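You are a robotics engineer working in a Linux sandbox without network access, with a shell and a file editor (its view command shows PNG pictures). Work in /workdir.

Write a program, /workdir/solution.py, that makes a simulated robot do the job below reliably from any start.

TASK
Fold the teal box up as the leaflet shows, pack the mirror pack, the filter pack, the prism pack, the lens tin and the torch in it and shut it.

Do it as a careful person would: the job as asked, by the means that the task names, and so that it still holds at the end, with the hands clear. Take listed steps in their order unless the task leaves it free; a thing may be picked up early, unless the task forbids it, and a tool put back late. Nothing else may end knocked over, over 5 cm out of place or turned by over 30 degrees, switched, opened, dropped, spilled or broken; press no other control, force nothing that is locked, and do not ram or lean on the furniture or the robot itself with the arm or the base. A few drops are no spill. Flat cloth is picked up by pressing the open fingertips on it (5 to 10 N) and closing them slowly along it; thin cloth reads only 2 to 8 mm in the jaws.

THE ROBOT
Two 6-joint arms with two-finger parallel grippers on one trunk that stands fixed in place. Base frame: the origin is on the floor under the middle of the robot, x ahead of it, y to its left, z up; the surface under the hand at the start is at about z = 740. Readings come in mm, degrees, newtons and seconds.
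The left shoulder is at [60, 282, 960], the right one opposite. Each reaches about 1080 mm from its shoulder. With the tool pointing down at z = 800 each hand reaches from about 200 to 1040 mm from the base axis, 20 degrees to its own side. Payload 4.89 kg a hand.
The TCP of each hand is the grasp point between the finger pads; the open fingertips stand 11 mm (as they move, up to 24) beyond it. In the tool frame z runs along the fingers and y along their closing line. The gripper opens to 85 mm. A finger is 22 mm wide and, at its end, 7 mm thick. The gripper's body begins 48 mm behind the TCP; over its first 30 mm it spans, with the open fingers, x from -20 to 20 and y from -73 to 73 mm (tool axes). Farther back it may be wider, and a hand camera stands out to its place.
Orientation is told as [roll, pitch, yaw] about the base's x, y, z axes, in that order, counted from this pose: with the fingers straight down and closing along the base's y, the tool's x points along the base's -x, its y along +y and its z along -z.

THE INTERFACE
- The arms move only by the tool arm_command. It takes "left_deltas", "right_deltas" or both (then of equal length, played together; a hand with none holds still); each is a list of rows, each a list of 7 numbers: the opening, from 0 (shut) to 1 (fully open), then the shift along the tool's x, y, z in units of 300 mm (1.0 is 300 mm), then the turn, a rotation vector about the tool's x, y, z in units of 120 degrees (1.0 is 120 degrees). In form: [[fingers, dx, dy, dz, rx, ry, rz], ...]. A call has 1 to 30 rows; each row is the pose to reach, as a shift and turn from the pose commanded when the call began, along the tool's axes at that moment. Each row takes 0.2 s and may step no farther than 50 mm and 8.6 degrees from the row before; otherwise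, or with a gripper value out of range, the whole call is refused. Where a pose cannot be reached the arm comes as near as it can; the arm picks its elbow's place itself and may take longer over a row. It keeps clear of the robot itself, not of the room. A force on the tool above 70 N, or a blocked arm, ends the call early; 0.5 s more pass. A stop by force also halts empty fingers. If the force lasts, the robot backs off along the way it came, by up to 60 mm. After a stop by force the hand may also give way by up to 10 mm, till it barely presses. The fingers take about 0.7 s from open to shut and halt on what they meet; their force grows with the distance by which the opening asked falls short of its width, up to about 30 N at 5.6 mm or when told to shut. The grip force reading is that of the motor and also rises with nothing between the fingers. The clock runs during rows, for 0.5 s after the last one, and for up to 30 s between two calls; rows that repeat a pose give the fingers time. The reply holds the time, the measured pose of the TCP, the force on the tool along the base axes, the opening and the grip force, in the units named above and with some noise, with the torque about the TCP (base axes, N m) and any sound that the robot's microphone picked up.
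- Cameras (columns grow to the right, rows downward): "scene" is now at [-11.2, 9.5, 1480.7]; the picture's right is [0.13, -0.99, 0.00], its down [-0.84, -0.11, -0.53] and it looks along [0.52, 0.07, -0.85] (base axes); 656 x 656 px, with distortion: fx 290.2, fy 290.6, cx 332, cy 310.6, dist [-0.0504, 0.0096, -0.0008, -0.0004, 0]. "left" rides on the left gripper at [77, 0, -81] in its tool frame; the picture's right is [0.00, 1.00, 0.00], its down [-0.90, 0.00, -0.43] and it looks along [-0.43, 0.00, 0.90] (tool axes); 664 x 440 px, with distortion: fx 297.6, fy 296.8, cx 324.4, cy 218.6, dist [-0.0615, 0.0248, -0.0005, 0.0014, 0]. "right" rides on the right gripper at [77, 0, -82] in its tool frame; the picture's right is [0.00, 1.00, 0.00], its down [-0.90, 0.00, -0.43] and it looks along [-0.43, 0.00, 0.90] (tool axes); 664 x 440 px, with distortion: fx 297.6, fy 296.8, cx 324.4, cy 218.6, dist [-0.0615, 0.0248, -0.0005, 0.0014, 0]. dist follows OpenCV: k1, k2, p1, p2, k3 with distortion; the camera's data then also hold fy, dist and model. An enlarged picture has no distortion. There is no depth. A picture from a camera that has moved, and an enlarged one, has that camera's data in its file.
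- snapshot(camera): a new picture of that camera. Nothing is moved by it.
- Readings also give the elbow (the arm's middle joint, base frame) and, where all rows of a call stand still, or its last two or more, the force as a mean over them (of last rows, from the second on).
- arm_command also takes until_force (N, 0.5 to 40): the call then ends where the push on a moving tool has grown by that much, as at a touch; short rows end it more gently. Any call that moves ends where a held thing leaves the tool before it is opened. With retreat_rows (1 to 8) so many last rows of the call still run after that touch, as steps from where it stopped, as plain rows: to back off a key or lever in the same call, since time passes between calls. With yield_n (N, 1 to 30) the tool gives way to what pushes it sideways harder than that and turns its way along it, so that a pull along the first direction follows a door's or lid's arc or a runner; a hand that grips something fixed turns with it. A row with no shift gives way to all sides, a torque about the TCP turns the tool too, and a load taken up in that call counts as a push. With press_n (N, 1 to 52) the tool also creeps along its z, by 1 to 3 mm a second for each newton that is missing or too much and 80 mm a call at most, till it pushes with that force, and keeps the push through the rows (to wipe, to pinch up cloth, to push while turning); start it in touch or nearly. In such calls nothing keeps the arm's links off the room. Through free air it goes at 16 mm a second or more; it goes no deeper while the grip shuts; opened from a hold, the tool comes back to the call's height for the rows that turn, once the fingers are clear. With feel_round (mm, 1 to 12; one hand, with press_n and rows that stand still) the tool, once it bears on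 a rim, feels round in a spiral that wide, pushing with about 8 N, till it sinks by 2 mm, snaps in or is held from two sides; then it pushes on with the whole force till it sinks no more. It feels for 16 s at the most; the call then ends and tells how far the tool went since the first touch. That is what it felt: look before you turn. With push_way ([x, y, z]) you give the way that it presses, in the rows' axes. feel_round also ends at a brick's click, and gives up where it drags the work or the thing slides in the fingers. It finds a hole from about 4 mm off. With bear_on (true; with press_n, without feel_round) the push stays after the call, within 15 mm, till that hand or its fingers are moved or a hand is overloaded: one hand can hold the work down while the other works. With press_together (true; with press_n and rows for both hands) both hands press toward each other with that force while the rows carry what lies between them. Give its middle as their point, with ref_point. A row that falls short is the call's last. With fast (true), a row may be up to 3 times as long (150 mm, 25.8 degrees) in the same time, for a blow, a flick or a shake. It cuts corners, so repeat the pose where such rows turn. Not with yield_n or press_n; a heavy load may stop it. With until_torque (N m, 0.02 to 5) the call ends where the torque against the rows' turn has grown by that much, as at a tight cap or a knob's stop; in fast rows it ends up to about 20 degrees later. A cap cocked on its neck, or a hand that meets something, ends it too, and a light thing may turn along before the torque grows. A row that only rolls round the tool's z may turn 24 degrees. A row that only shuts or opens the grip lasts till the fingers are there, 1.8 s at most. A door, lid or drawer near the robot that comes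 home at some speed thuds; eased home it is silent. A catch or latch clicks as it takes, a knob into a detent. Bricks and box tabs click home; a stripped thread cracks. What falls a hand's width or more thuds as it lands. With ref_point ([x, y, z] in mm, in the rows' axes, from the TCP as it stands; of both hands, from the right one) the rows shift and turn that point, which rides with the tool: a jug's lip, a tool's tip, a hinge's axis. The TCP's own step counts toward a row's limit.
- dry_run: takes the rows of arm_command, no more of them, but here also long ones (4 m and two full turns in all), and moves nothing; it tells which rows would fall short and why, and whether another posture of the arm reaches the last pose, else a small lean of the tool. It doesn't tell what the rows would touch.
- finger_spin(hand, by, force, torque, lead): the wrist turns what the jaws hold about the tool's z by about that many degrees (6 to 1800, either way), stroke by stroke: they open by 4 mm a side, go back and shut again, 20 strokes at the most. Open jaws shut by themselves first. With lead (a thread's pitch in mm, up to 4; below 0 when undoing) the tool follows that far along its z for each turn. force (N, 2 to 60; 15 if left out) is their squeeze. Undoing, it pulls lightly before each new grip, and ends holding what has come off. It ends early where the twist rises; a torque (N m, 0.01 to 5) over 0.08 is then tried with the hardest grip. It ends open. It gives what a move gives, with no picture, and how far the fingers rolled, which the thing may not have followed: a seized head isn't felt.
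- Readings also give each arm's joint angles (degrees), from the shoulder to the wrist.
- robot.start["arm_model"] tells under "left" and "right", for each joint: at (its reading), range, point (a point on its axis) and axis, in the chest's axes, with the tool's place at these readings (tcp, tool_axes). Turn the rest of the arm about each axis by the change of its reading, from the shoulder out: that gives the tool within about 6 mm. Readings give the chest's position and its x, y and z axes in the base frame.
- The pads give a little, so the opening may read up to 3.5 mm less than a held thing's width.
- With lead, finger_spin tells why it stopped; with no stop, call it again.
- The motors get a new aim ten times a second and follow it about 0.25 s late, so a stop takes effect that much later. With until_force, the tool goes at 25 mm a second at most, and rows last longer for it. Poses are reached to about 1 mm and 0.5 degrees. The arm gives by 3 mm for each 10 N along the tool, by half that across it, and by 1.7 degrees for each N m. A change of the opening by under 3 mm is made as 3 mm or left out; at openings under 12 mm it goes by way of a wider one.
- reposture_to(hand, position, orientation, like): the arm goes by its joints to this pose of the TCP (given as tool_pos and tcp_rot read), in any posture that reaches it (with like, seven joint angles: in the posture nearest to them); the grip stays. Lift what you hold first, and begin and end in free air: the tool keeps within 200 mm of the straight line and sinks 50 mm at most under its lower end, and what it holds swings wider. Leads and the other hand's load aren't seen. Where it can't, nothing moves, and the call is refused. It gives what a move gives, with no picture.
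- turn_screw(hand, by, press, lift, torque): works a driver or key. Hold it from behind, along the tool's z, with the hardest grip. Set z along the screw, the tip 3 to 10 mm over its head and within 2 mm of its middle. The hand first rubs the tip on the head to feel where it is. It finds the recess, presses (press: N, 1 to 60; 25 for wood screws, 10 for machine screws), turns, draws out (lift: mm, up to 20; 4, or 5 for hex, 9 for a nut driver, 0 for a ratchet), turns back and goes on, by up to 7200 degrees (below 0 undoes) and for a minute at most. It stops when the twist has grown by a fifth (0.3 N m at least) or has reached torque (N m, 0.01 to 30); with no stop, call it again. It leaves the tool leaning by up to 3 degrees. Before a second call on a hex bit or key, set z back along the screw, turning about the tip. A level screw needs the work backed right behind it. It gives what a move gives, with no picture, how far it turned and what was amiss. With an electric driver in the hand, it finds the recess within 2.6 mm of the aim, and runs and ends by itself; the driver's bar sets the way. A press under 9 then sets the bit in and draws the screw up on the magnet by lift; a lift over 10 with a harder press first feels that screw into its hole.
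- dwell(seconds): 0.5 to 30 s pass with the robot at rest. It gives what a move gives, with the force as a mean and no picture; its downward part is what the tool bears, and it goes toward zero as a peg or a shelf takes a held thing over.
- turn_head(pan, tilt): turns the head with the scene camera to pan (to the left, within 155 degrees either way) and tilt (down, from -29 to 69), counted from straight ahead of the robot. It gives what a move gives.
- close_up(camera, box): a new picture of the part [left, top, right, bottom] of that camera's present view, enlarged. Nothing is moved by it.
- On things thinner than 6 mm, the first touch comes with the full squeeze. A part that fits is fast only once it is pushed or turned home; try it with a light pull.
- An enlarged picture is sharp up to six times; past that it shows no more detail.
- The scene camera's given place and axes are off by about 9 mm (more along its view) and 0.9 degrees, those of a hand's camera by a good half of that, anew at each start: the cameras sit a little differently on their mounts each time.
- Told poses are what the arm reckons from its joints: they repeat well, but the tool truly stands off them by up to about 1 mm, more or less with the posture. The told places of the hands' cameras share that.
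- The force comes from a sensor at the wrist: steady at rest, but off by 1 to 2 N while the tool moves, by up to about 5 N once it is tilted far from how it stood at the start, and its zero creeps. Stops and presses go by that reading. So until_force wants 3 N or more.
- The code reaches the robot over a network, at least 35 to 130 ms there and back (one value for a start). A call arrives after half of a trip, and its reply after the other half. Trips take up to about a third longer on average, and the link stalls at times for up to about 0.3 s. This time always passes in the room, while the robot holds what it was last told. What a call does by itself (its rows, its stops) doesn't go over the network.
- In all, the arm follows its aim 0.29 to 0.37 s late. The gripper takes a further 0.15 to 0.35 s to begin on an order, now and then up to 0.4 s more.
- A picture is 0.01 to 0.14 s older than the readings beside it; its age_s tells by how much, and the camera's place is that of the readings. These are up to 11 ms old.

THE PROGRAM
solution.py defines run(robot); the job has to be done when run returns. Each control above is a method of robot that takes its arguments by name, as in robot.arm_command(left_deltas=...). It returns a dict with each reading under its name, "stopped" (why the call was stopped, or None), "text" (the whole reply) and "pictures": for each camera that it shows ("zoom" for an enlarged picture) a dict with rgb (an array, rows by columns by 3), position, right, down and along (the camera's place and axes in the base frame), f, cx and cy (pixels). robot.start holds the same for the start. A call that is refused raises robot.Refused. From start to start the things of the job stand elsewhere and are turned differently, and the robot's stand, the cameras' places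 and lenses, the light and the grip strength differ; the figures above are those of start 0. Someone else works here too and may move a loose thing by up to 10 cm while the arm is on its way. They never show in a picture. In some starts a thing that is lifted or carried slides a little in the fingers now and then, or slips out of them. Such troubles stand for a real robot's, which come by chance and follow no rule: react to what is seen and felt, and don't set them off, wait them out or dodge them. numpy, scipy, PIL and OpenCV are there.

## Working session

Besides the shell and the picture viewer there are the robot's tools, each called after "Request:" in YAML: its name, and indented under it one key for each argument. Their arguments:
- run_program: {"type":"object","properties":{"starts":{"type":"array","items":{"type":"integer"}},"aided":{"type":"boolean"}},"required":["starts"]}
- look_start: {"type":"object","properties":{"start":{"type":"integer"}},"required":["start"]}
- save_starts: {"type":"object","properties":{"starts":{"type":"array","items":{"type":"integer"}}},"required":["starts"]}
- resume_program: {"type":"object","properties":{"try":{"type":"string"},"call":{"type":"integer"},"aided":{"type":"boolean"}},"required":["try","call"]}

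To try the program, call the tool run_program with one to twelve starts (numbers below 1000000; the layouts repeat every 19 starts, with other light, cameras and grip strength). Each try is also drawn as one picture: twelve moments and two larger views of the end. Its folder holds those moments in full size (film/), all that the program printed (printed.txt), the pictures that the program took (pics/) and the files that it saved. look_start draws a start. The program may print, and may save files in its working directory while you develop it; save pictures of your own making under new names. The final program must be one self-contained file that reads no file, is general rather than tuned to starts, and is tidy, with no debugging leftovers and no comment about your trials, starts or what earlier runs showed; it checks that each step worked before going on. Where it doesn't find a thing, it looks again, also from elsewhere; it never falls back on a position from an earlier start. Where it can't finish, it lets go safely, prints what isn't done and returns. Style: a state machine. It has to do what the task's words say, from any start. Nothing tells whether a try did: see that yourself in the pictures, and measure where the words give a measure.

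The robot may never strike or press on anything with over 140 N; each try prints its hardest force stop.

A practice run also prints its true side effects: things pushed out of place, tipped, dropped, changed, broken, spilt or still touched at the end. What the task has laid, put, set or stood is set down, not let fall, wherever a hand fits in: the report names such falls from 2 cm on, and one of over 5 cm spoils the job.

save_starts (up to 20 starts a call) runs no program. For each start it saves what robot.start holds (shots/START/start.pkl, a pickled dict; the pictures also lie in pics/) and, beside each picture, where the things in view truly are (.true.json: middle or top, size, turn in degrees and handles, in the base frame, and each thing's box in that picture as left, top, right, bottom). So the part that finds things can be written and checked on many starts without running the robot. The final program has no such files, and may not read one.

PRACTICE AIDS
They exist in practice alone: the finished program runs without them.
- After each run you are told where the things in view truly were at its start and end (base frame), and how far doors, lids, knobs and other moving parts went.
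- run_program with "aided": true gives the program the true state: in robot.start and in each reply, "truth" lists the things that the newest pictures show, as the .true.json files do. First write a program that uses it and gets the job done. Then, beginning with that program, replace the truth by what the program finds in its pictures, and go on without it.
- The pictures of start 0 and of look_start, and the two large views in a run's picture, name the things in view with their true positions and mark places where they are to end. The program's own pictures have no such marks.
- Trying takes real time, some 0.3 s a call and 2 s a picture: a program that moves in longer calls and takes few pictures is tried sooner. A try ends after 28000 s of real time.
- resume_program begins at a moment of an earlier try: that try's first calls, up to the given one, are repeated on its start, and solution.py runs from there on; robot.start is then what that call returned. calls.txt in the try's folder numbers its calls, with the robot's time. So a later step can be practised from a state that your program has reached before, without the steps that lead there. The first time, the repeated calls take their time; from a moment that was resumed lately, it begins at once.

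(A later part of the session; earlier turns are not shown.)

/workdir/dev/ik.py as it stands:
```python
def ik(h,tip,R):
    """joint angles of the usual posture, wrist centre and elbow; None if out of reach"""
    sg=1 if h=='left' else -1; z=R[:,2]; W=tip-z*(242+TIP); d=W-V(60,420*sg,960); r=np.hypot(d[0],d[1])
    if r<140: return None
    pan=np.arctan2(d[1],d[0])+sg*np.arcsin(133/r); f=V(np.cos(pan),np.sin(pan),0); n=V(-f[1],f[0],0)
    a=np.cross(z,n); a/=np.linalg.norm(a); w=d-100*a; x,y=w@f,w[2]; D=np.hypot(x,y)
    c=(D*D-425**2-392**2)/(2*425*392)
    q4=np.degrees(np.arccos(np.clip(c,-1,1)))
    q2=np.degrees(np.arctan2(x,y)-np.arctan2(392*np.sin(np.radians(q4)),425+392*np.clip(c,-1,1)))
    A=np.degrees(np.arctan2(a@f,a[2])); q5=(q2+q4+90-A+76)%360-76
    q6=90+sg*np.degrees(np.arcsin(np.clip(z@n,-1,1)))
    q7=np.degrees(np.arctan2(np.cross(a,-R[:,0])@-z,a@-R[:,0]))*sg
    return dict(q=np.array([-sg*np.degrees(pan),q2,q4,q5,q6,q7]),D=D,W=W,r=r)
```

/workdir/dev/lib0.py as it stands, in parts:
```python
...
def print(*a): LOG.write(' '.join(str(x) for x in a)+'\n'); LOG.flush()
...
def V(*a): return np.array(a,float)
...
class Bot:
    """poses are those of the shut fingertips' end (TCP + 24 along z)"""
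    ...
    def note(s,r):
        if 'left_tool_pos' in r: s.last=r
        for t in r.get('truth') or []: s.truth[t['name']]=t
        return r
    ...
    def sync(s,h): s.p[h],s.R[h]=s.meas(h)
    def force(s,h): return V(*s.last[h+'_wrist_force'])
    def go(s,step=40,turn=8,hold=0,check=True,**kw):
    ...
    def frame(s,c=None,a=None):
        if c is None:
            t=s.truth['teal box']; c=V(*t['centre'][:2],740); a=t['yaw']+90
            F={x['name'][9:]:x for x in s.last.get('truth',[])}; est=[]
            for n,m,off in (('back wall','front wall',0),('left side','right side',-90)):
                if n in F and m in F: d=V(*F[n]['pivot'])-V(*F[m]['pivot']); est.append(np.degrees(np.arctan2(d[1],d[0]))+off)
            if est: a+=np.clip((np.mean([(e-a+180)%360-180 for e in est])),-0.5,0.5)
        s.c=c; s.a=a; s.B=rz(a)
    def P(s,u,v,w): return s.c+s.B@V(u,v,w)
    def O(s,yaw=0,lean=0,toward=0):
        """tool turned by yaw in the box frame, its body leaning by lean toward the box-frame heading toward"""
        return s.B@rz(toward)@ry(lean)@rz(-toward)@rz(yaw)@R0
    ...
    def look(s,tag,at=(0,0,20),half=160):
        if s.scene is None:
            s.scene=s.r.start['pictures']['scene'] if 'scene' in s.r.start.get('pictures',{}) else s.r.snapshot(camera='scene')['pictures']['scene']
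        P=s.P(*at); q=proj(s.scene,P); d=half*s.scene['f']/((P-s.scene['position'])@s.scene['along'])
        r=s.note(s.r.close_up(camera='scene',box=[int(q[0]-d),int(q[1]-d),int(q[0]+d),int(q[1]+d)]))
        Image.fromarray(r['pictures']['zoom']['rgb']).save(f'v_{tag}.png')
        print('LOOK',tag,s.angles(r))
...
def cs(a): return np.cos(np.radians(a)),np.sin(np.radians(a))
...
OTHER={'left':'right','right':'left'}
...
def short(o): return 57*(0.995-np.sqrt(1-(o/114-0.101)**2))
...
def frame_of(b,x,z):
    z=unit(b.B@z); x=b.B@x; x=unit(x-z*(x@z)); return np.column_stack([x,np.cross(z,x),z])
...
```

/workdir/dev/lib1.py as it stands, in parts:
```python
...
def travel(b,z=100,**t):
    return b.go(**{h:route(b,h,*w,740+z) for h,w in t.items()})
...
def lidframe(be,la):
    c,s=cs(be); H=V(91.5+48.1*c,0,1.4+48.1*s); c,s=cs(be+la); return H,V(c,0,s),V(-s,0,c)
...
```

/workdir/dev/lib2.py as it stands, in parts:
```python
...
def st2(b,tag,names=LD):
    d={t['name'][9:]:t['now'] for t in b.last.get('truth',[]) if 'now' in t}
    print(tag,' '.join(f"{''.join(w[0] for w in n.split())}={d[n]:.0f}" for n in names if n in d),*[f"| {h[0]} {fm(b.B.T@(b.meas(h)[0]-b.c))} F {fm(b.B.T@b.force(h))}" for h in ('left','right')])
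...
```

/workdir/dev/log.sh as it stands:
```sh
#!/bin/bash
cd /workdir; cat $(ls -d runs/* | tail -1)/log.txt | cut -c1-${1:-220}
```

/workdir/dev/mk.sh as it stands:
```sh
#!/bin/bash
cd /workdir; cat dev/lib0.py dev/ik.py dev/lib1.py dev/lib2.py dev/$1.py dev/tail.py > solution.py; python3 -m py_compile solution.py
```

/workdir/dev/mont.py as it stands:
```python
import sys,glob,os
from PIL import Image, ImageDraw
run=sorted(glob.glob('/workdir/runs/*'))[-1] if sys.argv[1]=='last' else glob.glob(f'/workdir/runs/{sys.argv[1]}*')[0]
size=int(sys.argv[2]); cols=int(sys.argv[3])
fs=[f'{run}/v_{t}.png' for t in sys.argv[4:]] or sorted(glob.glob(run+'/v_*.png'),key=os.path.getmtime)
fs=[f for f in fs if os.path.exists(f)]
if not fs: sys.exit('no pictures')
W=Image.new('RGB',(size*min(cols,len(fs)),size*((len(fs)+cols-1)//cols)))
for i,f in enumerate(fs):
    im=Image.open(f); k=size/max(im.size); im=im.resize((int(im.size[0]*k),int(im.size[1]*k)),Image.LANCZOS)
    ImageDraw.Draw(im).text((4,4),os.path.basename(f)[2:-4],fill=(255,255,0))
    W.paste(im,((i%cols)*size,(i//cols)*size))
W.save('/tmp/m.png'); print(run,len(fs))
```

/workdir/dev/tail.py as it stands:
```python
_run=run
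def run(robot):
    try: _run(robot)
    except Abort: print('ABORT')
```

View /tmp/m.png

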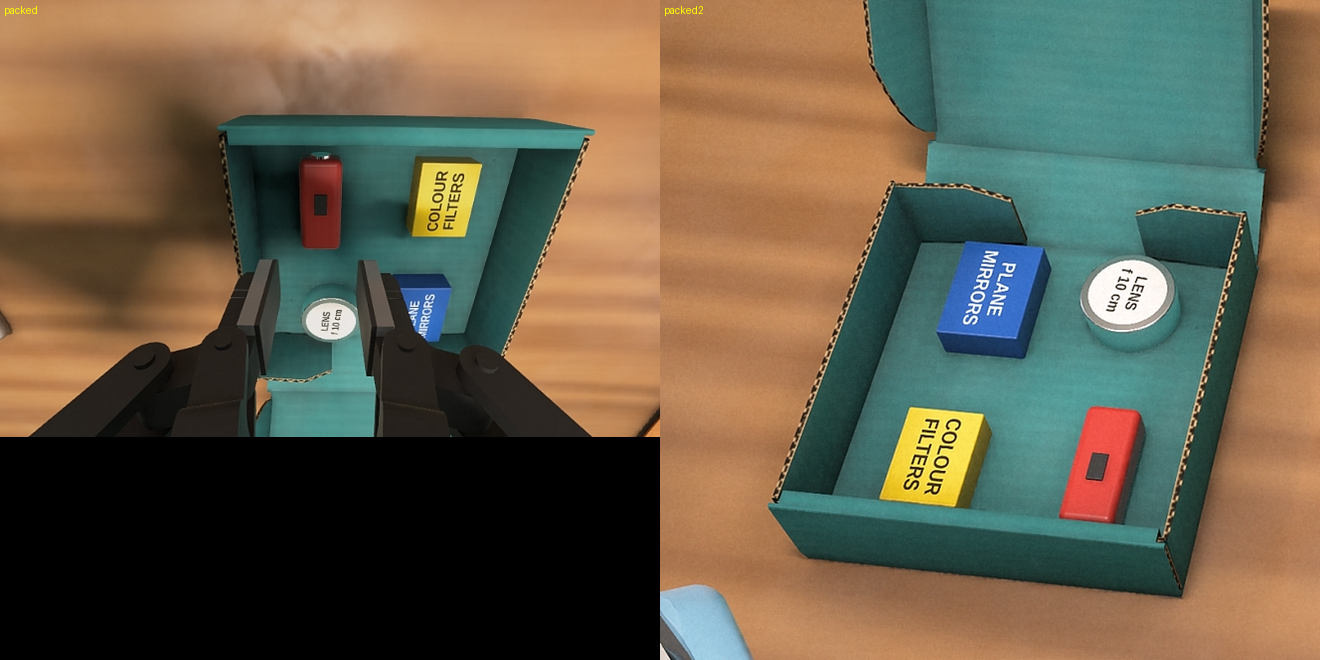

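```bash
cd /workdir
cat >> dev/lib2.py <<'E'
def vblock(b,sg,be,la,th,phi=0,s=120,ga=35,depth=25,back=0):
    H,l,m=lidframe(be,la); y=V(0,sg,0); c,n=cs(th); Bv,Bm=82+depth*c+1.4*n,depth*n-1.4*c
    c,n=cs(ga); o=(depth+1.4)/n; e=y*c+m*n; z0=-y*n+m*c
    cp,sp=cs(phi); z=z0*cp-l*sp; x=l*cp+z0*sp
    A=H+l*s+y*(Bv-o*c)-m*1.4
    return (b.P(*(A+e*o/2-z0*(9*abs(sp))+z*(short(o)-back))),frame_of(b,x,z),o/85)
E
cat > dev/e18.py <<'E'
def run(robot):
    b=Bot(robot); b.frame(V(440,290,740),-0.7)
    L=lambda be,la,th,phi,**k: vblock(b,1,be,la,th,phi,**k); Rr=lambda be,la,th,phi,**k: vblock(b,-1,be,la,th,phi,**k)
    for h,p in (('left',L(32,16,58,68,s=100)),('left',L(60,44,62,30)),('right',Rr(60,44,58,30)),('right',Rr(86,76,92,0)),('left',L(86,76,92,0))): print(ik(h,*p[:2]))
    p=L(32,16,40,68,s=100); travel(b,z=200,left=(p[0]+V(0,50,0),p[1],p[2])); b.go(step=20,left=L(32,16,58,68,s=100)); st2(b,'behind')
    b.go(step=15,hold=1,left=[L(40,26,58,60,s=105),L(50,36,58,45,s=115),L(60,44,58,30)]); st2(b,'T104')
    p=Rr(58,42,40,30); travel(b,z=200,right=(p[0]-V(0,40,0),p[1],p[2])); b.go(step=20,hold=1,right=Rr(60,44,58,30)); st2(b,'joined'); b.look('joined',(50,0,80),220)
    b.go(step=6,hold=1,left=L(62,45,94,28),right=Rr(62,45,94,28)); st2(b,'squeezed')
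    for be,la,phi in ((70,48,15),(76,52,5),(80,56,0),(83,60,0),(85,65,0),(86,70,0)):
        b.go(step=8,hold=1,left=L(be,la,94,phi),right=Rr(be,la,94,phi)); st2(b,f'{be}/{la}')
        if max(np.linalg.norm(b.force(h)) for h in OTHER)>20: break
    b.look('in',(0,0,60),200)
E
dev/mk.sh e18
```

```text
(no output)
```

Request:
resume_program:
  try: "035_start0"
  call: 253
  aided: true

```text
start 0: the program ran to its end; ended at 648 s after 17 calls; force stops 0; side effects: kit box lid is still touched; kit box right dust is still touched; kit box left dust is still touched; picture: runs/036_start0/film.png
truly, at the start (base frame, mm): teal box middle [476.0, 216.0, 741.0], turned -80.0 degrees; mirror pack middle [486.0, -93.0, 753.0], turned -90.0 degrees; teal box inside top [478.0, 216.0, 743.0], turned -80.0 degrees; filter pack middle [486.0, -183.0, 752.0], turned -90.0 degrees; prism pack middle [401.0, -93.0, 755.0], turned -90.0 degrees; lens tin middle [401.0, -183.0, 753.0], turned -90.0 degrees; torch middle [316.0, -137.0, 753.0], turned -90.0 degrees; blue cloth middle [611.0, -359.0, 766.0], its own corners [[733.0, -355.0, 745.0], [625.0, -395.0, 745.0], [490.0, -385.0, 764.0], [623.0, -365.0, 792.0]], 20% lying open; cream goods tray middle [401.0, -138.0, 746.0], turned -90.0 degrees; grey tray middle [635.0, -385.0, 752.0], turned 180.0 degrees; teal box lid middle [699.0, 254.0, 741.0], turned to 0.0 degrees (shut 90.0, open 0.0); teal box left lid wing middle [686.0, 353.0, 741.0], turned to 0.0 degrees (shut 90.0, open 0.0); teal box back wall middle [590.0, 235.0, 741.0], turned to -0.0 degrees (shut 90.0, open 0.0); teal box left back ear middle [571.0, 344.0, 741.0], turned to 0.0 degrees (shut 90.0, open 0.0); teal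 box right lid wing middle [719.0, 155.0, 741.0], turned to 0.0 degrees (shut 90.0, open 0.0); teal box lid flap middle [804.0, 271.0, 741.0], turned to 0.0 degrees (shut 90.0, open 0.0)
truly, at the end (base frame, mm): teal box middle [435.0, 291.0, 741.0], turned -92.0 degrees; filter pack middle [392.0, 329.0, 751.0], turned 178.0 degrees; prism pack middle [457.0, -144.0, 755.0], turned -87.0 degrees; lens tin middle [418.0, -183.0, 753.0], turned -92.0 degrees; torch middle [395.0, 251.0, 752.0], turned 178.0 degrees; teal box right lid wing middle [436.0, 208.0, 812.0], turned to 88.3 degrees (shut 90.0, open 0.0); teal box left lid wing middle [441.0, 371.0, 812.0], turned to 93.9 degrees (shut 90.0, open 0.0); teal box right side middle [432.0, 204.0, 766.0], turned to 89.1 degrees (shut 90.0, open 0.0); teal box lid middle [449.0, 290.0, 827.0], turned to 65.1 degrees (shut 90.0, open 0.0); teal box left side middle [438.0, 377.0, 766.0], turned to 89.6 degrees (shut 90.0, open 0.0); teal box lid flap middle [358.0, 293.0, 850.0], turned to 73.1 degrees (shut 90.0, open 0.0); teal box right front ear middle [345.0, 236.0, 766.0], turned to 89.6 degrees (shut 90.0, open 0.0); teal box wall top middle [346.0, 293.0, 790.0], turned to 89.1 degrees (shut 90.0, open 0.0); teal box left back ear middle [525.0, 348.0, 766.0], turned to 89.5 degrees (shut 90.0, open 0.0); teal box inner wall middle [350.0, 293.0, 766.0], turned to 90.1 degrees (shut 90.0, open 0.0); teal box front wall middle [343.0, 293.0, 766.0], turned to 89.4 degrees (shut 90.0, open 0.0)
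truly, parts that move: teal box lid turns from 90 (shut) to 0 (open) degrees: 0 at the start, 0 to 65.1 on the way, 65.1 at the end; teal box left lid wing turns from 90 (shut) to 0 (open) degrees: 0 at the start, 0 to 97.7 on the way, 93.9 at the end; teal box back wall turns from 90 (shut) to 0 (open) degrees: -0 at the start, -0 to 81.1 on the way, 81.1 at the end; teal box left back ear turns from 90 (shut) to 0 (open) degrees: 0 at the start, 0 to 89.5 on the way, 89.5 at the end; teal box right lid wing turns from 90 (shut) to 0 (open) degrees: 0 at the start, 0 to 88.4 on the way, 88.3 at the end; teal box lid flap turns from 90 (shut) to 0 (open) degrees: 0 at the start, 0 to 73.3 on the way, 73.1 at the end; teal box right side turns from 90 (shut) to 0 (open) degrees: 89.2 at the start, 89.1 to 89.2 on the way, 89.1 at the end; teal box left side turns from 90 (shut) to 0 (open) degrees: 89.6 at the start, 89.6 to 89.6 on the way, 89.6 at the end
```

```bash
cd /workdir; dev/log.sh 200; python3 dev/mont.py last 560 2
```

```text
{'q': array([-9.8, 59.6, 47.5, 46.1, 86.8, 27.8]), 'D': np.float64(747.933200323467), 'W': array([860.8, 423.9, 972. ]), 'r': np.float64(800.8507938342848)}
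{'q': array([-19.6,  27. ,  92.9,  72.8,  74.4,   3.4]), 'D': np.float64(563.6655472668623), 'W': array([ 670.8,  496.8, 1070.7]), 'r': np.float64(615.5710268006992)}
{'q': array([29.5, 47.3, 64. , 91.3, 44.4, 52.3]), 'D': np.float64(692.9117493224472), 'W': array([ 665.6,   76.1, 1070.7]), 'r': np.float64(782.8823931870116)}
{'q': array([ 37.8,  39.6,  97.5, 148.6,  52.7,  48.1]), 'D': np.float64(539.4221955389106), 'W': array([ 481.2,   74.6, 1020.6]), 'r': np.float64(649.6371319130467)}
{'q': array([-29. ,  10.9, 129.6, 107.6,  68.1, -30.5]), 'D': np.float64(349.3331906399524), 'W': array([ 486.4,  504.3, 1020.6]), 'r': np.float64(434.6894580170176)}
behind bw=34 l=24 lf=73 llw=70 rlw=70 lbe=86 rbe=87 ls=90 rs=89 | l 193.5,82.3,103.3 F -1.3,3.3,0.7 | r -49.7,-249.8,145.5 F 0.2,-0.4,-0.1
T104 bw=66 l=36 lf=73 llw=70 rlw=70 lbe=88 rbe=88 ls=90 rs=89 | l 77.2,79.2,155.5 F 0.4,2.2,-0.5 | r -49.7,-249.6,145.5 F 0.2,-0.4,-0.3
joined bw=65 l=37 lf=73 llw=70 rlw=70 lbe=88 rbe=88 ls=90 rs=89 | l 77.2,79.2,155.4 F -0.4,2.0,-0.8 | r 76.9,-78.6,155.3 F 0.4,-0.5,-0.6
LOOK joined back wall 65, left back ear 88, left lid wing 70, left side 90, lid 37, lid flap 73, right back ear 88, right lid wing 70, right side 89 | box [439.0, 291.0, 741.0] -91.0 tilt 0
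squeezed bw=66 l=39 lf=73 llw=98 rlw=87 lbe=88 rbe=88 ls=90 rs=89 | l 69.9,64.4,154.6 F -0.6,5.0,-0.3 | r 69.4,-64.3,153.6 F 0.9,-2.6,-0.2
70/48 bw=72 l=43 lf=73 llw=96 rlw=88 lbe=88 rbe=88 ls=90 rs=89 | l 41.6,63.3,146.8 F -0.2,3.6,-0.7 | r 40.8,-62.9,145.8 F 0.5,-0.8,0.1
76/52 bw=77 l=48 lf=73 llw=95 rlw=88 lbe=89 rbe=89 ls=90 rs=89 | l 19.2,62.2,134.4 F -0.1,4.0,-0.6 | r 18.3,-62.1,133.6 F 0.7,-1.3,0.0
80/56 bw=81 l=53 lf=73 llw=94 rlw=88 lbe=89 rbe=89 ls=90 rs=89 | l 3.9,62.1,122.1 F 0.5,3.9,-1.0 | r 3.6,-61.7,121.8 F 0.8,-1.0,0.3
83/60 l=56 lf=73 llw=94 rlw=88 lbe=89 rbe=89 ls=90 rs=89 | l -6.7,62.2,110.4 F -0.7,4.0,-0.6 | r -7.4,-61.9,109.7 F 0.6,-1.3,0.5
85/65 l=61 lf=73 llw=94 rlw=88 lbe=89 rbe=89 ls=90 rs=89 | l -14.6,61.8,97.7 F 0.0,4.4,-0.8 | r -15.3,-61.9,97.4 F 0.5,-2.1,0.4
86/70 l=65 lf=73 llw=94 rlw=88 rbe=90 ls=90 rs=89 | l -20.3,61.7,86.1 F 0.1,2.8,-1.0 | r -21.5,-62.0,85.9 F 0.5,-1.5,1.1
LOOK in left lid wing 94, left side 90, lid 65, lid flap 73, right back ear 90, right front ear 90, right lid wing 88, right side 89, wall top 89 | box [435.0, 291.0, 741.0] -92.0 tilt 0
/workdir/runs/036_start0 2
```

View /tmp/m.png

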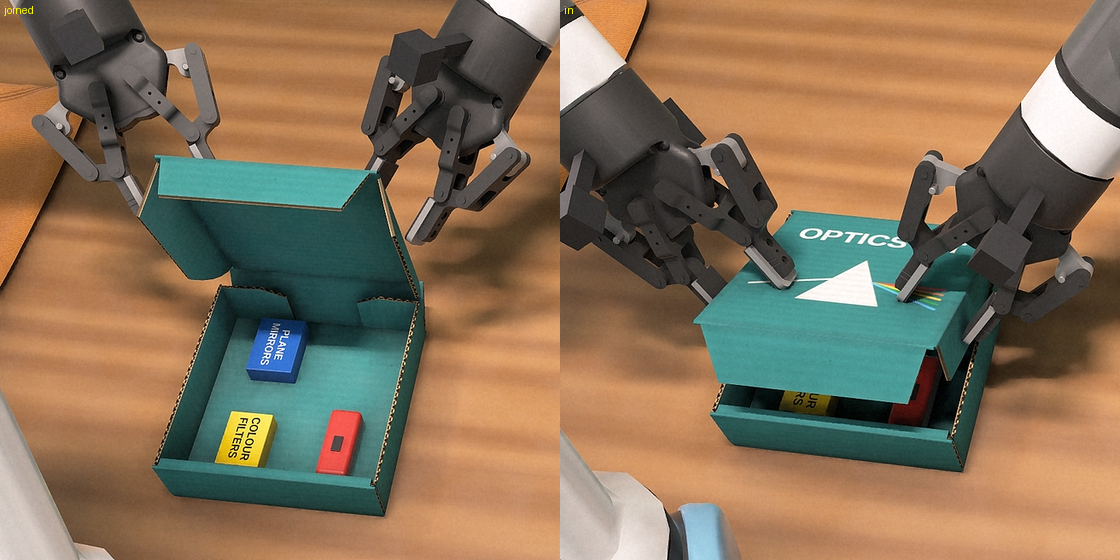

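```bash
cd /workdir
cat >> dev/lib2.py <<'E'
def vflap(b,be,la,th,phi=35,v=-30,ga=35,depth=20,back=0):
    H,l,m=lidframe(be,la); y=V(0,-1,0); c,n=cs(th); Bl,Bm=172.9+depth*c+1.4*n,depth*n-1.4*c
    c,n=cs(ga); o=(depth+1.4)/n; e=l*c+m*n; z0=-l*n+m*c
    cp,sp=cs(phi); z=z0*cp-y*sp; x=y*cp+z0*sp
    A=H+V(0,v,0)+l*(Bl-o*c)-m*1.4
    return (b.P(*(A+e*o/2-z0*(9*abs(sp))+z*(short(o)-back))),frame_of(b,x,z),o/85)
E
cat > dev/e19.py <<'E'
def run(robot):
    b=Bot(robot); b.frame(V(435,291,740),-2); b.g['left']=b.g['right']=46/85
    F=lambda be,la,th,**k: vflap(b,be,la,th,**k)
    print(ik('right',*F(82,66,60)[:2]),ik('right',*F(84,90,100)[:2]))
    z=b.R['right'][:,2]; b.go(step=20,right=(b.p['right']-z*40,)); st2(b,'right off')
    b.go(right=[F(82,66,55,back=45)]); b.go(step=15,hold=1,right=F(82,66,55)); st2(b,'at flap'); b.look('atflap',(0,0,60),200)
    b.go(step=6,hold=1,right=[F(82,67,108)]); st2(b,'tucked')
    z=b.R['left'][:,2]; b.go(step=20,left=(b.p['left']-z*50,)); st2(b,'left off')
    for be,la in ((83,74),(84,80),(84,84),(84,88)):
        b.go(step=6,hold=1,right=F(be,la,106)); st2(b,f'{be}/{la}')
    b.look('in',(0,0,60),200)
    R=b.O(-90,25,80); b.go(left=(b.P(10,20,90),R,0)); b.go(step=6,hold=1,left=(b.P(10,20,49.5+14+1.4+4),)); st2(b,'left on')
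    z=b.R['right'][:,2]; b.go(step=20,right=(b.p['right']-z*50,)); st2(b,'right off')
    for w in (64,60,56,53,50):
        b.go(step=4,hold=1,left=(b.P(10,20,w),)); st2(b,f'w{w}')
    b.note(robot.dwell(seconds=10)); st2(b,'held')
    b.go(step=5,hold=1,check=False,left=(b.P(10,20,70),)); st2(b,'off'); b.sync('left')
    b.go(left=(b.P(10,120,170),),right=(b.P(-50,-200,150),)); b.look('end',(0,0,40),170)
    b.note(robot.dwell(seconds=20)); b.look('end2',(0,0,40),170)
E
dev/mk.sh e19
```

```text
(no output)
```

View /workdir/runs/036_start0/film.png

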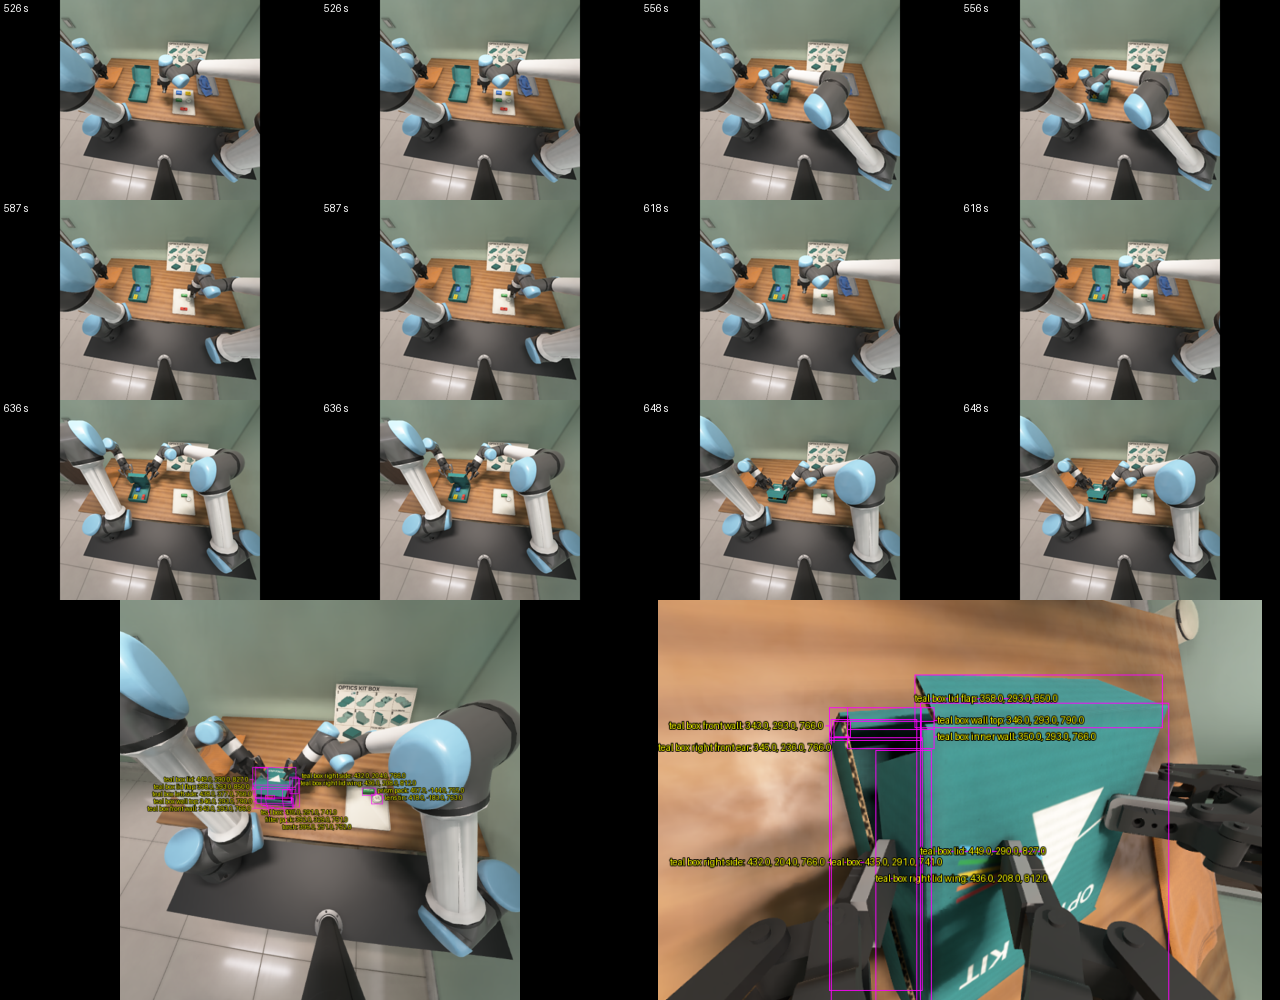

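Request:
resume_program:
  try: "036_start0"
  call: 270
  aided: true

```text
start 0: the program ran to its end; ended at 712 s after 26 calls; force stops 0; side effects: none; picture: runs/037_start0/film.png
truly, at the start (base frame, mm): teal box middle [476.0, 216.0, 741.0], turned -80.0 degrees; mirror pack middle [486.0, -93.0, 753.0], turned -90.0 degrees; teal box inside top [478.0, 216.0, 743.0], turned -80.0 degrees; filter pack middle [486.0, -183.0, 752.0], turned -90.0 degrees; prism pack middle [401.0, -93.0, 755.0], turned -90.0 degrees; lens tin middle [401.0, -183.0, 753.0], turned -90.0 degrees; torch middle [316.0, -137.0, 753.0], turned -90.0 degrees; blue cloth middle [611.0, -359.0, 766.0], its own corners [[733.0, -355.0, 745.0], [625.0, -395.0, 745.0], [490.0, -385.0, 764.0], [623.0, -365.0, 792.0]], 20% lying open; cream goods tray middle [401.0, -138.0, 746.0], turned -90.0 degrees; grey tray middle [635.0, -385.0, 752.0], turned 180.0 degrees; teal box lid middle [699.0, 254.0, 741.0], turned to 0.0 degrees (shut 90.0, open 0.0); teal box left lid wing middle [686.0, 353.0, 741.0], turned to 0.0 degrees (shut 90.0, open 0.0); teal box back wall middle [590.0, 235.0, 741.0], turned to -0.0 degrees (shut 90.0, open 0.0); teal box left back ear middle [571.0, 344.0, 741.0], turned to 0.0 degrees (shut 90.0, open 0.0); teal box right lid wing middle [719.0, 155.0, 741.0], turned to 0.0 degrees (shut 90.0, open 0.0); teal box lid flap middle [804.0, 271.0, 741.0], turned to 0.0 degrees (shut 90.0, open 0.0)
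truly, at the end (base frame, mm): teal box middle [452.0, 290.0, 741.0], turned -87.0 degrees; mirror pack middle [502.0, 328.0, 752.0], turned -176.0 degrees; filter pack middle [406.0, 326.0, 751.0], turned -178.0 degrees; torch middle [414.0, 249.0, 752.0], turned -178.0 degrees; teal box left lid wing middle [452.0, 372.0, 772.0], turned to 87.7 degrees (shut 90.0, open 0.0); teal box left side middle [448.0, 376.0, 766.0], turned to 89.5 degrees (shut 90.0, open 0.0); teal box lid middle [459.0, 290.0, 791.0], turned to 91.6 degrees (shut 90.0, open 0.0); teal box left back ear middle [538.0, 353.0, 766.0], turned to 89.4 degrees (shut 90.0, open 0.0); teal box right front ear middle [366.0, 228.0, 766.0], turned to 89.6 degrees (shut 90.0, open 0.0); teal box right lid wing middle [460.0, 207.0, 772.0], turned to 87.6 degrees (shut 90.0, open 0.0); teal box right side middle [456.0, 203.0, 766.0], turned to 89.3 degrees (shut 90.0, open 0.0); teal box wall top middle [364.0, 285.0, 790.0], turned to 87.6 degrees (shut 90.0, open 0.0); teal box lid flap middle [354.0, 285.0, 795.0], turned to -6.8 degrees (shut 90.0, open 0.0); teal box back wall middle [545.0, 294.0, 766.0], turned to 87.3 degrees (shut 90.0, open 0.0); teal box inner wall middle [367.0, 285.0, 766.0], turned to 91.6 degrees (shut 90.0, open 0.0); teal box front wall middle [360.0, 285.0, 766.0], turned to 89.4 degrees (shut 90.0, open 0.0)
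truly, parts that move: teal box lid turns from 90 (shut) to 0 (open) degrees: 0 at the start, 0 to 93 on the way, 91.6 at the end; teal box left lid wing turns from 90 (shut) to 0 (open) degrees: 0 at the start, 0 to 97.7 on the way, 87.7 at the end; teal box back wall turns from 90 (shut) to 0 (open) degrees: -0 at the start, -0 to 89.8 on the way, 87.3 at the end; teal box left back ear turns from 90 (shut) to 0 (open) degrees: 0 at the start, 0 to 89.6 on the way, 89.4 at the end; teal box right lid wing turns from 90 (shut) to 0 (open) degrees: 0 at the start, 0 to 88.4 on the way, 87.6 at the end; teal box lid flap turns from 90 (shut) to 0 (open) degrees: 0 at the start, -35.6 to 76 on the way, -6.8 at the end; teal box right side turns from 90 (shut) to 0 (open) degrees: 89.1 at the start, 89.1 to 89.3 on the way, 89.3 at the end; teal box left side turns from 90 (shut) to 0 (open) degrees: 89.6 at the start, 89.5 to 89.6 on the way, 89.5 at the end
```

```bash
cd /workdir; dev/log.sh 200; python3 dev/mont.py last 500 2
```

```text
{'q': array([ 47.5,  33. , 101.3, 163.8,  70.1, -36.2]), 'D': np.float64(518.8744515627056), 'W': array([ 367.2,  111.4, 1092.4]), 'r': np.float64(613.7592734257175)} {'q': array([ 55.9,  44.2, 107.1,
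right off l=65 lf=73 llw=90 rlw=87 lbe=90 ls=90 rs=89 | l -16.6,60.5,86.3 F -0.2,2.4,0.0 | r -0.9,-85.2,114.9 F 0.1,0.3,-0.6
at flap l=65 lf=73 llw=88 rlw=87 lbe=90 ls=90 | l -16.4,60.3,86.3 F 0.5,1.5,-0.3 | r -50.7,-28.9,134.5 F 0.9,-0.3,0.3
LOOK atflap front wall 89, inner wall 90, left back ear 90, left lid wing 88, left side 90, lid 65, lid flap 73, right front ear 90, right lid wing 87, wall top 89 | box [435.0, 287.0, 741.0] -91.0 ti
tucked l=67 lf=73 llw=88 rlw=87 lbe=90 ls=90 | l -16.5,60.3,86.0 F 0.0,2.0,-1.2 | r -38.1,-29.2,123.2 F -0.7,0.3,1.6
left off l=67 lf=73 llw=88 rlw=87 ls=90 rs=89 | l -0.8,89.7,123.0 F -0.2,1.0,-1.7 | r -38.2,-29.2,123.0 F -0.7,-0.0,1.2
83/74 l=73 lf=73 llw=88 rlw=87 ls=90 rs=89 | l -0.6,89.3,123.2 F 0.1,1.1,-1.7 | r -48.6,-29.6,103.9 F 0.5,0.3,1.3
84/80 l=77 lf=76 llw=88 rlw=87 ls=90 rs=89 | l -0.6,89.3,123.2 F 0.1,1.1,-1.6 | r -54.8,-28.9,85.8 F 1.2,0.0,0.6
84/84 l=80 lf=73 llw=88 rlw=87 ls=90 rs=89 | l -0.7,89.3,123.3 F -0.0,1.0,-1.3 | r -57.8,-29.6,78.5 F -0.1,0.3,3.1
84/88 l=83 lf=65 llw=88 rlw=88 ls=90 rs=89 | l -0.7,89.3,123.3 F 0.4,1.1,-1.9 | r -59.2,-29.4,66.6 F -1.9,0.1,6.6
LOOK in front wall 90, inner wall 91, left back ear 90, left lid wing 88, left side 90, lid 83, lid flap 65, right lid wing 88, right side 89, wall top 88 | box [451.0, 290.0, 741.0] -88.0 tilt 0
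left on l=83 lf=64 llw=88 rlw=88 lbe=90 ls=90 rs=89 | l 9.5,19.9,68.6 F 0.6,0.3,-0.6 | r -59.1,-29.4,66.2 F -1.5,0.2,5.8
right off bw=90 l=83 lf=63 llw=88 rlw=88 lbe=90 ls=90 | l 9.5,19.9,68.7 F 0.6,0.9,-0.1 | r -77.2,-57.8,99.8 F 1.4,0.8,0.2
w64 bw=90 l=84 lf=54 llw=88 rlw=88 lbe=90 ls=90 | l 9.5,20.0,65.0 F -0.5,0.2,2.9 | r -77.2,-57.6,100.0 F 1.6,0.7,0.1
w60 bw=90 l=86 lf=41 llw=88 rlw=88 lbe=90 ls=90 | l 9.4,19.9,61.7 F -0.8,0.4,6.1 | r -77.3,-57.7,100.0 F 1.5,0.9,0.2
w56 bw=88 l=90 lf=20 llw=88 rlw=88 lbe=89 ls=90 | l 10.8,20.2,58.6 F -0.2,-0.7,9.6 | r -77.3,-57.7,100.0 F 1.6,0.6,0.2
w53 bw=87 l=92 lf=4 llw=88 rlw=88 lbe=89 ls=90 | l 10.9,20.2,57.1 F 1.0,-0.7,12.2 | r -77.3,-57.8,100.0 F 1.9,0.7,0.2
w50 bw=87 l=92 lf=-21 llw=88 rlw=88 lbe=89 ls=90 | l 11.0,20.1,55.4 F -0.2,-0.9,16.0 | r -77.3,-57.8,100.1 F 1.4,0.7,0.3
held bw=87 l=93 lf=-36 llw=88 rlw=88 lbe=89 ls=90 | l 10.9,20.3,54.4 F 0.3,-0.3,13.4 | r -77.3,-57.8,100.1 F 1.6,0.6,0.3
off bw=87 l=92 lf=-7 llw=88 rlw=88 lbe=89 ls=90 | l 9.8,20.1,69.7 F 0.5,0.6,-1.2 | r -77.1,-57.6,99.9 F 1.5,0.5,0.3
LOOK end back wall 87, left back ear 89, left lid wing 88, left side 90, lid 92, lid flap -7, right front ear 90, right lid wing 88, right side 89, wall top 88 | box [452.0, 290.0, 741.0] -87.0 tilt 0
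LOOK end2 back wall 87, left back ear 89, left lid wing 88, left side 90, lid 92, lid flap -7, right front ear 90, right lid wing 88, right side 89, wall top 88 | box [452.0, 290.0, 741.0] -87.0 tilt 
/workdir/runs/037_start0 4
```

View /tmp/m.png

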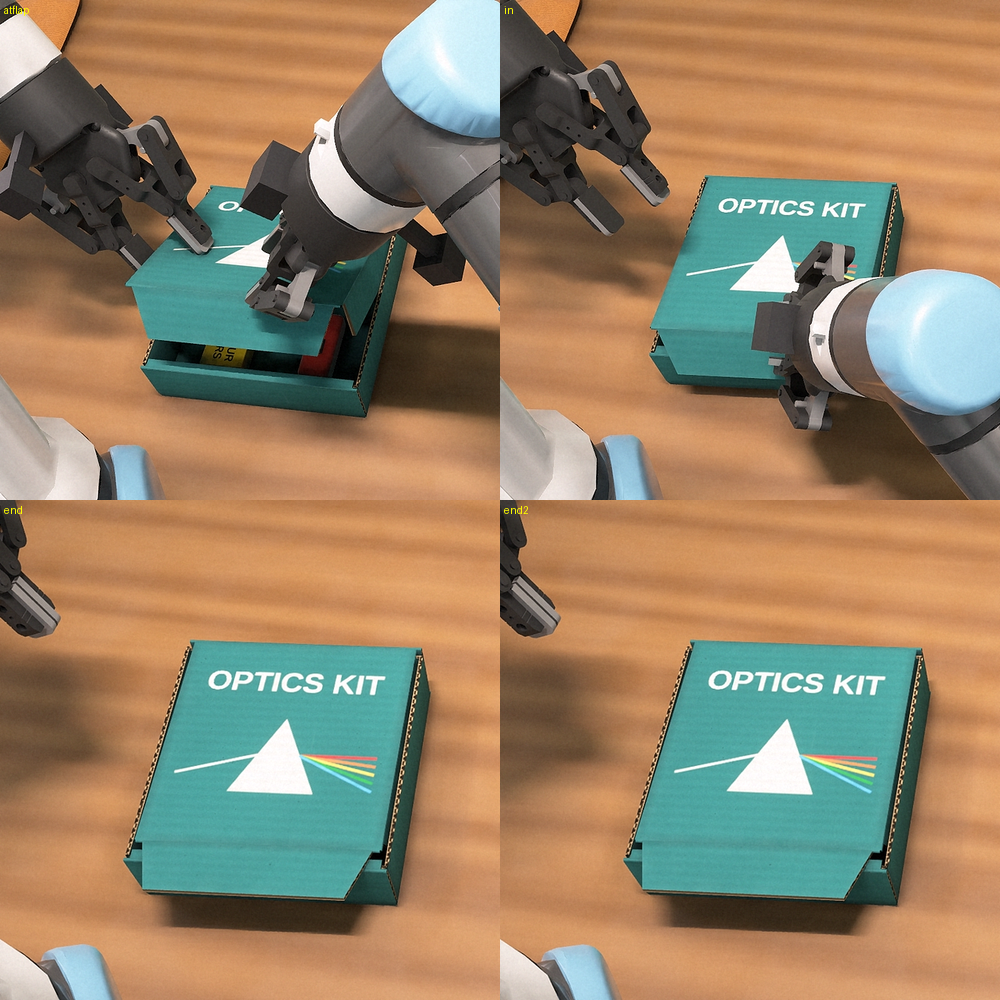

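```bash
cd /workdir
cat > dev/e19.py <<'E'
def run(robot):
    b=Bot(robot); b.frame(V(435,291,740),-2); b.g['left']=b.g['right']=46/85
    F=lambda be,la,th,**k: vflap(b,be,la,th,depth=26,**k)
    b.go(step=6,hold=1,left=vblock(b,1,86,74,86),right=vblock(b,-1,86,74,86)); st2(b,'relaxed')
    z=b.R['right'][:,2]; b.go(step=20,right=(b.p['right']-z*40,)); st2(b,'right off')
    b.go(right=[F(84,70,55,back=45)]); b.go(step=15,hold=1,right=F(84,70,55)); st2(b,'at flap')
    z=b.R['left'][:,2]; b.go(step=20,left=(b.p['left']-z*50,)); st2(b,'left off')
    R=b.O(0,25,0); S=lambda u,w: (b.P(u+10,-10,w)+R[:,2]*short(85),R,1)
    b.go(left=[S(125,110),S(115,36)]); b.go(step=5,hold=1,left=S(92.9,36)); st2(b,'backstop'); b.look('atflap',(0,0,60),200)
    for th in (80,95,108):
        b.go(step=6,hold=1,right=[F(90,68,th)]); st2(b,f'tuck{th}')
    for be,la in ((90,74),(90,78),(90,82),(90,85)):
        b.go(step=6,hold=1,right=F(be,la,106)); st2(b,f'{be}/{la}')
    b.look('in',(0,0,60),200)
    b.go(step=6,hold=1,right=F(90,85,85)); st2(b,'let')
    z=b.R['right'][:,2]; b.go(step=20,right=(b.p['right']-z*40,)); st2(b,'right off')
    R2=b.O(90,20,-100); b.go(right=(b.P(-65,0,90),R2,0))
    for w in (62,57,54,52):
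        b.go(step=4,hold=1,right=(b.P(-65,0,w),)); st2(b,f'w{w}')
    b.note(robot.dwell(seconds=5)); st2(b,'held')
    b.go(step=5,hold=1,check=False,right=(b.P(-65,0,80),)); st2(b,'off'); b.sync('right')
    b.go(step=5,hold=1,check=False,left=S(110,40)); st2(b,'off'); b.sync('left')
    b.go(left=[S(120,120),(b.P(100,150,170),)],right=(b.P(-50,-200,150),)); b.look('end',(0,0,40),170)
    b.note(robot.dwell(seconds=20)); b.look('end2',(0,0,40),170)
E
dev/mk.sh e19
```

```text
(no output)
```

Request:
resume_program:
  try: "036_start0"
  call: 270
  aided: true

```text
start 0: the program ran to its end; ended at 716 s after 31 calls; force stops 0; side effects: none; picture: runs/038_start0/film.png
truly, at the start (base frame, mm): teal box middle [476.0, 216.0, 741.0], turned -80.0 degrees; mirror pack middle [486.0, -93.0, 753.0], turned -90.0 degrees; teal box inside top [478.0, 216.0, 743.0], turned -80.0 degrees; filter pack middle [486.0, -183.0, 752.0], turned -90.0 degrees; prism pack middle [401.0, -93.0, 755.0], turned -90.0 degrees; lens tin middle [401.0, -183.0, 753.0], turned -90.0 degrees; torch middle [316.0, -137.0, 753.0], turned -90.0 degrees; blue cloth middle [611.0, -359.0, 766.0], its own corners [[733.0, -355.0, 745.0], [625.0, -395.0, 745.0], [490.0, -385.0, 764.0], [623.0, -365.0, 792.0]], 20% lying open; cream goods tray middle [401.0, -138.0, 746.0], turned -90.0 degrees; grey tray middle [635.0, -385.0, 752.0], turned 180.0 degrees; teal box lid middle [699.0, 254.0, 741.0], turned to 0.0 degrees (shut 90.0, open 0.0); teal box left lid wing middle [686.0, 353.0, 741.0], turned to 0.0 degrees (shut 90.0, open 0.0); teal box back wall middle [590.0, 235.0, 741.0], turned to -0.0 degrees (shut 90.0, open 0.0); teal box left back ear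 middle [571.0, 344.0, 741.0], turned to 0.0 degrees (shut 90.0, open 0.0); teal box right lid wing middle [719.0, 155.0, 741.0], turned to 0.0 degrees (shut 90.0, open 0.0); teal box lid flap middle [804.0, 271.0, 741.0], turned to 0.0 degrees (shut 90.0, open 0.0)
truly, at the end (base frame, mm): teal box middle [430.0, 285.0, 741.0], turned -91.0 degrees; filter pack middle [387.0, 323.0, 751.0], turned 179.0 degrees; prism pack middle [457.0, -144.0, 755.0], turned -87.0 degrees; lens tin middle [418.0, -183.0, 753.0], turned -92.0 degrees; teal box right side middle [429.0, 198.0, 766.0], turned to 89.3 degrees (shut 90.0, open 0.0); teal box right lid wing middle [432.0, 202.0, 770.0], turned to 87.7 degrees (shut 90.0, open 0.0); teal box left back ear middle [520.0, 343.0, 766.0], turned to 89.5 degrees (shut 90.0, open 0.0); teal box right front ear middle [341.0, 229.0, 766.0], turned to 89.6 degrees (shut 90.0, open 0.0); teal box left lid wing middle [435.0, 368.0, 770.0], turned to 87.7 degrees (shut 90.0, open 0.0); teal box left side middle [432.0, 372.0, 766.0], turned to 89.5 degrees (shut 90.0, open 0.0); teal box back wall middle [523.0, 283.0, 766.0], turned to 88.3 degrees (shut 90.0, open 0.0); teal box lid middle [437.0, 285.0, 788.0], turned to 92.4 degrees (shut 90.0, open 0.0); teal box wall top middle [342.0, 287.0, 790.0], turned to 89.1 degrees (shut 90.0, open 0.0); teal box right back ear middle [518.0, 224.0, 766.0], turned to 89.5 degrees (shut 90.0, open 0.0); teal box lid flap middle [350.0, 287.0, 768.0], turned to 87.5 degrees (shut 90.0, open 0.0); teal box inner wall middle [346.0, 287.0, 766.0], turned to 90.0 degrees (shut 90.0, open 0.0)
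truly, parts that move: teal box lid turns from 90 (shut) to 0 (open) degrees: 0 at the start, 0 to 92.4 on the way, 92.4 at the end; teal box left lid wing turns from 90 (shut) to 0 (open) degrees: 0 at the start, 0 to 94 on the way, 87.7 at the end; teal box back wall turns from 90 (shut) to 0 (open) degrees: -0 at the start, -0 to 90.5 on the way, 88.3 at the end; teal box left back ear turns from 90 (shut) to 0 (open) degrees: 0 at the start, 0 to 90 on the way, 89.5 at the end; teal box right lid wing turns from 90 (shut) to 0 (open) degrees: 0 at the start, 0 to 88.3 on the way, 87.7 at the end; teal box lid flap turns from 90 (shut) to 0 (open) degrees: 0 at the start, 0 to 112.2 on the way, 87.5 at the end; teal box right side turns from 90 (shut) to 0 (open) degrees: 89.1 at the start, 89.1 to 89.3 on the way, 89.3 at the end; teal box left side turns from 90 (shut) to 0 (open) degrees: 89.6 at the start, 89.5 to 89.6 on the way, 89.5 at the end
```

```bash
cd /workdir; dev/log.sh 200; python3 dev/mont.py last 500 2
```

```text
relaxed l=68 lf=73 llw=88 rlw=87 lbe=90 ls=90 rs=89 | l -23.0,64.9,77.3 F 0.7,0.9,-1.0 | r -22.5,-64.2,77.1 F 0.5,-0.2,0.9
right off l=68 lf=73 llw=88 rlw=87 lbe=90 ls=90 rs=89 | l -22.8,65.0,77.4 F 0.4,1.3,-0.9 | r -11.3,-87.5,107.2 F 0.8,0.5,-0.8
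at flap l=68 lf=73 llw=88 rlw=87 lbe=90 ls=90 | l -22.8,64.9,77.5 F 0.4,0.9,-0.7 | r -61.7,-27.8,114.8 F 0.9,0.0,0.1
left off l=68 lf=73 llw=88 rlw=87 lbe=90 ls=90 rs=89 | l -8.6,93.6,115.4 F 0.1,0.9,-1.4 | r -61.6,-27.8,114.8 F 0.7,0.2,0.1
backstop bw=90 l=68 lf=73 llw=88 rlw=87 lbe=90 rs=89 | l 96.9,-10.6,24.0 F -0.7,1.7,1.2 | r -61.4,-28.1,113.8 F 1.1,0.1,0.1
LOOK atflap back wall 90, front wall 89, inner wall 90, left back ear 90, left lid wing 88, lid 68, lid flap 73, right front ear 90, right lid wing 87, right side 89, wall top 89 | box [433.0, 291.0, 
tuck80 bw=90 l=69 lf=80 rlw=87 lbe=90 rs=89 | l 96.9,-10.6,24.0 F -0.8,1.8,1.0 | r -61.4,-28.1,99.9 F -0.0,0.1,1.5
tuck95 bw=90 l=70 lf=91 rlw=87 lbe=90 rs=89 | l 97.2,-10.6,24.1 F 0.4,1.7,0.8 | r -55.5,-28.0,97.6 F -1.3,0.7,1.2
tuck108 bw=90 l=70 lf=107 rlw=87 lbe=90 rs=89 | l 97.4,-10.6,24.1 F 1.1,1.6,1.0 | r -49.6,-28.1,95.1 F -2.5,0.2,1.6
90/74 bw=90 l=74 lf=107 rlw=87 lbe=90 rs=89 | l 97.1,-10.7,24.0 F -0.0,1.3,1.2 | r -54.2,-28.3,80.2 F 0.8,0.5,1.0
90/78 bw=90 l=78 lf=107 rlw=87 lbe=90 rs=89 | l 97.1,-10.6,24.1 F 0.3,1.5,1.1 | r -56.1,-28.2,70.7 F -0.2,0.3,1.6
90/82 bw=90 l=81 lf=107 rlw=87 lbe=90 rs=89 | l 97.1,-10.6,24.1 F 0.5,1.8,1.0 | r -57.5,-27.9,63.3 F 0.7,-0.3,9.0
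90/85 bw=90 l=81 lf=112 rlw=88 lbe=90 rs=89 | l 97.1,-10.6,24.2 F 1.0,1.8,0.5 | r -61.5,-27.2,61.5 F -7.0,-0.2,20.8
LOOK in back wall 90, front wall 91, inner wall 90, left back ear 90, lid 81, lid flap 112, right back ear 90, right front ear 91, right lid wing 88, right side 89, wall top 89 | box [435.0, 291.0, 74
let bw=90 l=83 lf=112 rlw=88 lbe=90 rbe=90 rs=89 | l 97.1,-10.7,24.1 F 0.3,1.3,1.3 | r -66.2,-26.8,58.4 F 2.5,4.5,13.1
  STOP stopped in row 2 (right hand): the held thing left the tool; the commanded pose is now the measured one
right off bw=88 l=84 lf=93 rlw=88 lbe=90 rbe=90 rs=89 | l 97.0,-10.4,23.9 F -0.6,1.8,1.1 | r -83.3,-50.5,80.6 F 1.3,0.6,-0.3
w62 bw=88 l=89 lf=90 rlw=88 lbe=90 rbe=89 | l 97.0,-10.5,24.0 F -1.0,1.9,1.3 | r -65.2,0.0,62.0 F 0.0,0.0,1.2
w57 bw=88 l=91 lf=89 rlw=88 lbe=90 rbe=90 | l 97.0,-10.5,24.0 F -0.8,1.6,0.9 | r -65.4,-0.3,57.4 F 0.4,0.6,1.2
w54 bw=88 l=92 lf=88 rlw=88 lbe=90 rbe=90 | l 97.0,-10.5,24.0 F -1.0,1.7,1.2 | r -65.2,0.0,54.6 F 0.5,0.2,1.2
w52 bw=88 l=92 lf=88 rlw=88 lbe=90 rbe=90 | l 97.0,-10.6,24.0 F -1.0,1.9,1.0 | r -65.2,-0.1,52.5 F 0.3,0.4,1.7
held bw=88 l=92 lf=88 rlw=88 lbe=90 rbe=90 | l 97.0,-10.6,24.0 F -0.8,1.7,1.0 | r -65.2,-0.1,52.3 F 0.7,0.1,1.3
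off bw=88 l=92 lf=88 rlw=88 lbe=90 rbe=90 | l 97.0,-10.6,24.0 F -1.1,1.8,1.2 | r -65.5,-0.4,80.7 F 0.5,-0.3,-0.5
off bw=88 l=92 lf=88 rlw=88 lbe=90 rbe=90 | l 114.0,-10.6,28.1 F -1.4,1.8,1.0 | r -65.5,-0.4,80.5 F 0.4,-0.4,-0.4
LOOK end back wall 88, left back ear 90, left lid wing 88, left side 90, lid 92, lid flap 88, right back ear 90, right front ear 90, right lid wing 88, right side 89, wall top 89 | box [430.0, 285.0, 
LOOK end2 back wall 88, left back ear 90, left lid wing 88, left side 90, lid 92, lid flap 88, right back ear 90, right front ear 90, right lid wing 88, right side 89, wall top 89 | box [430.0, 285.0,
/workdir/runs/038_start0 4
```

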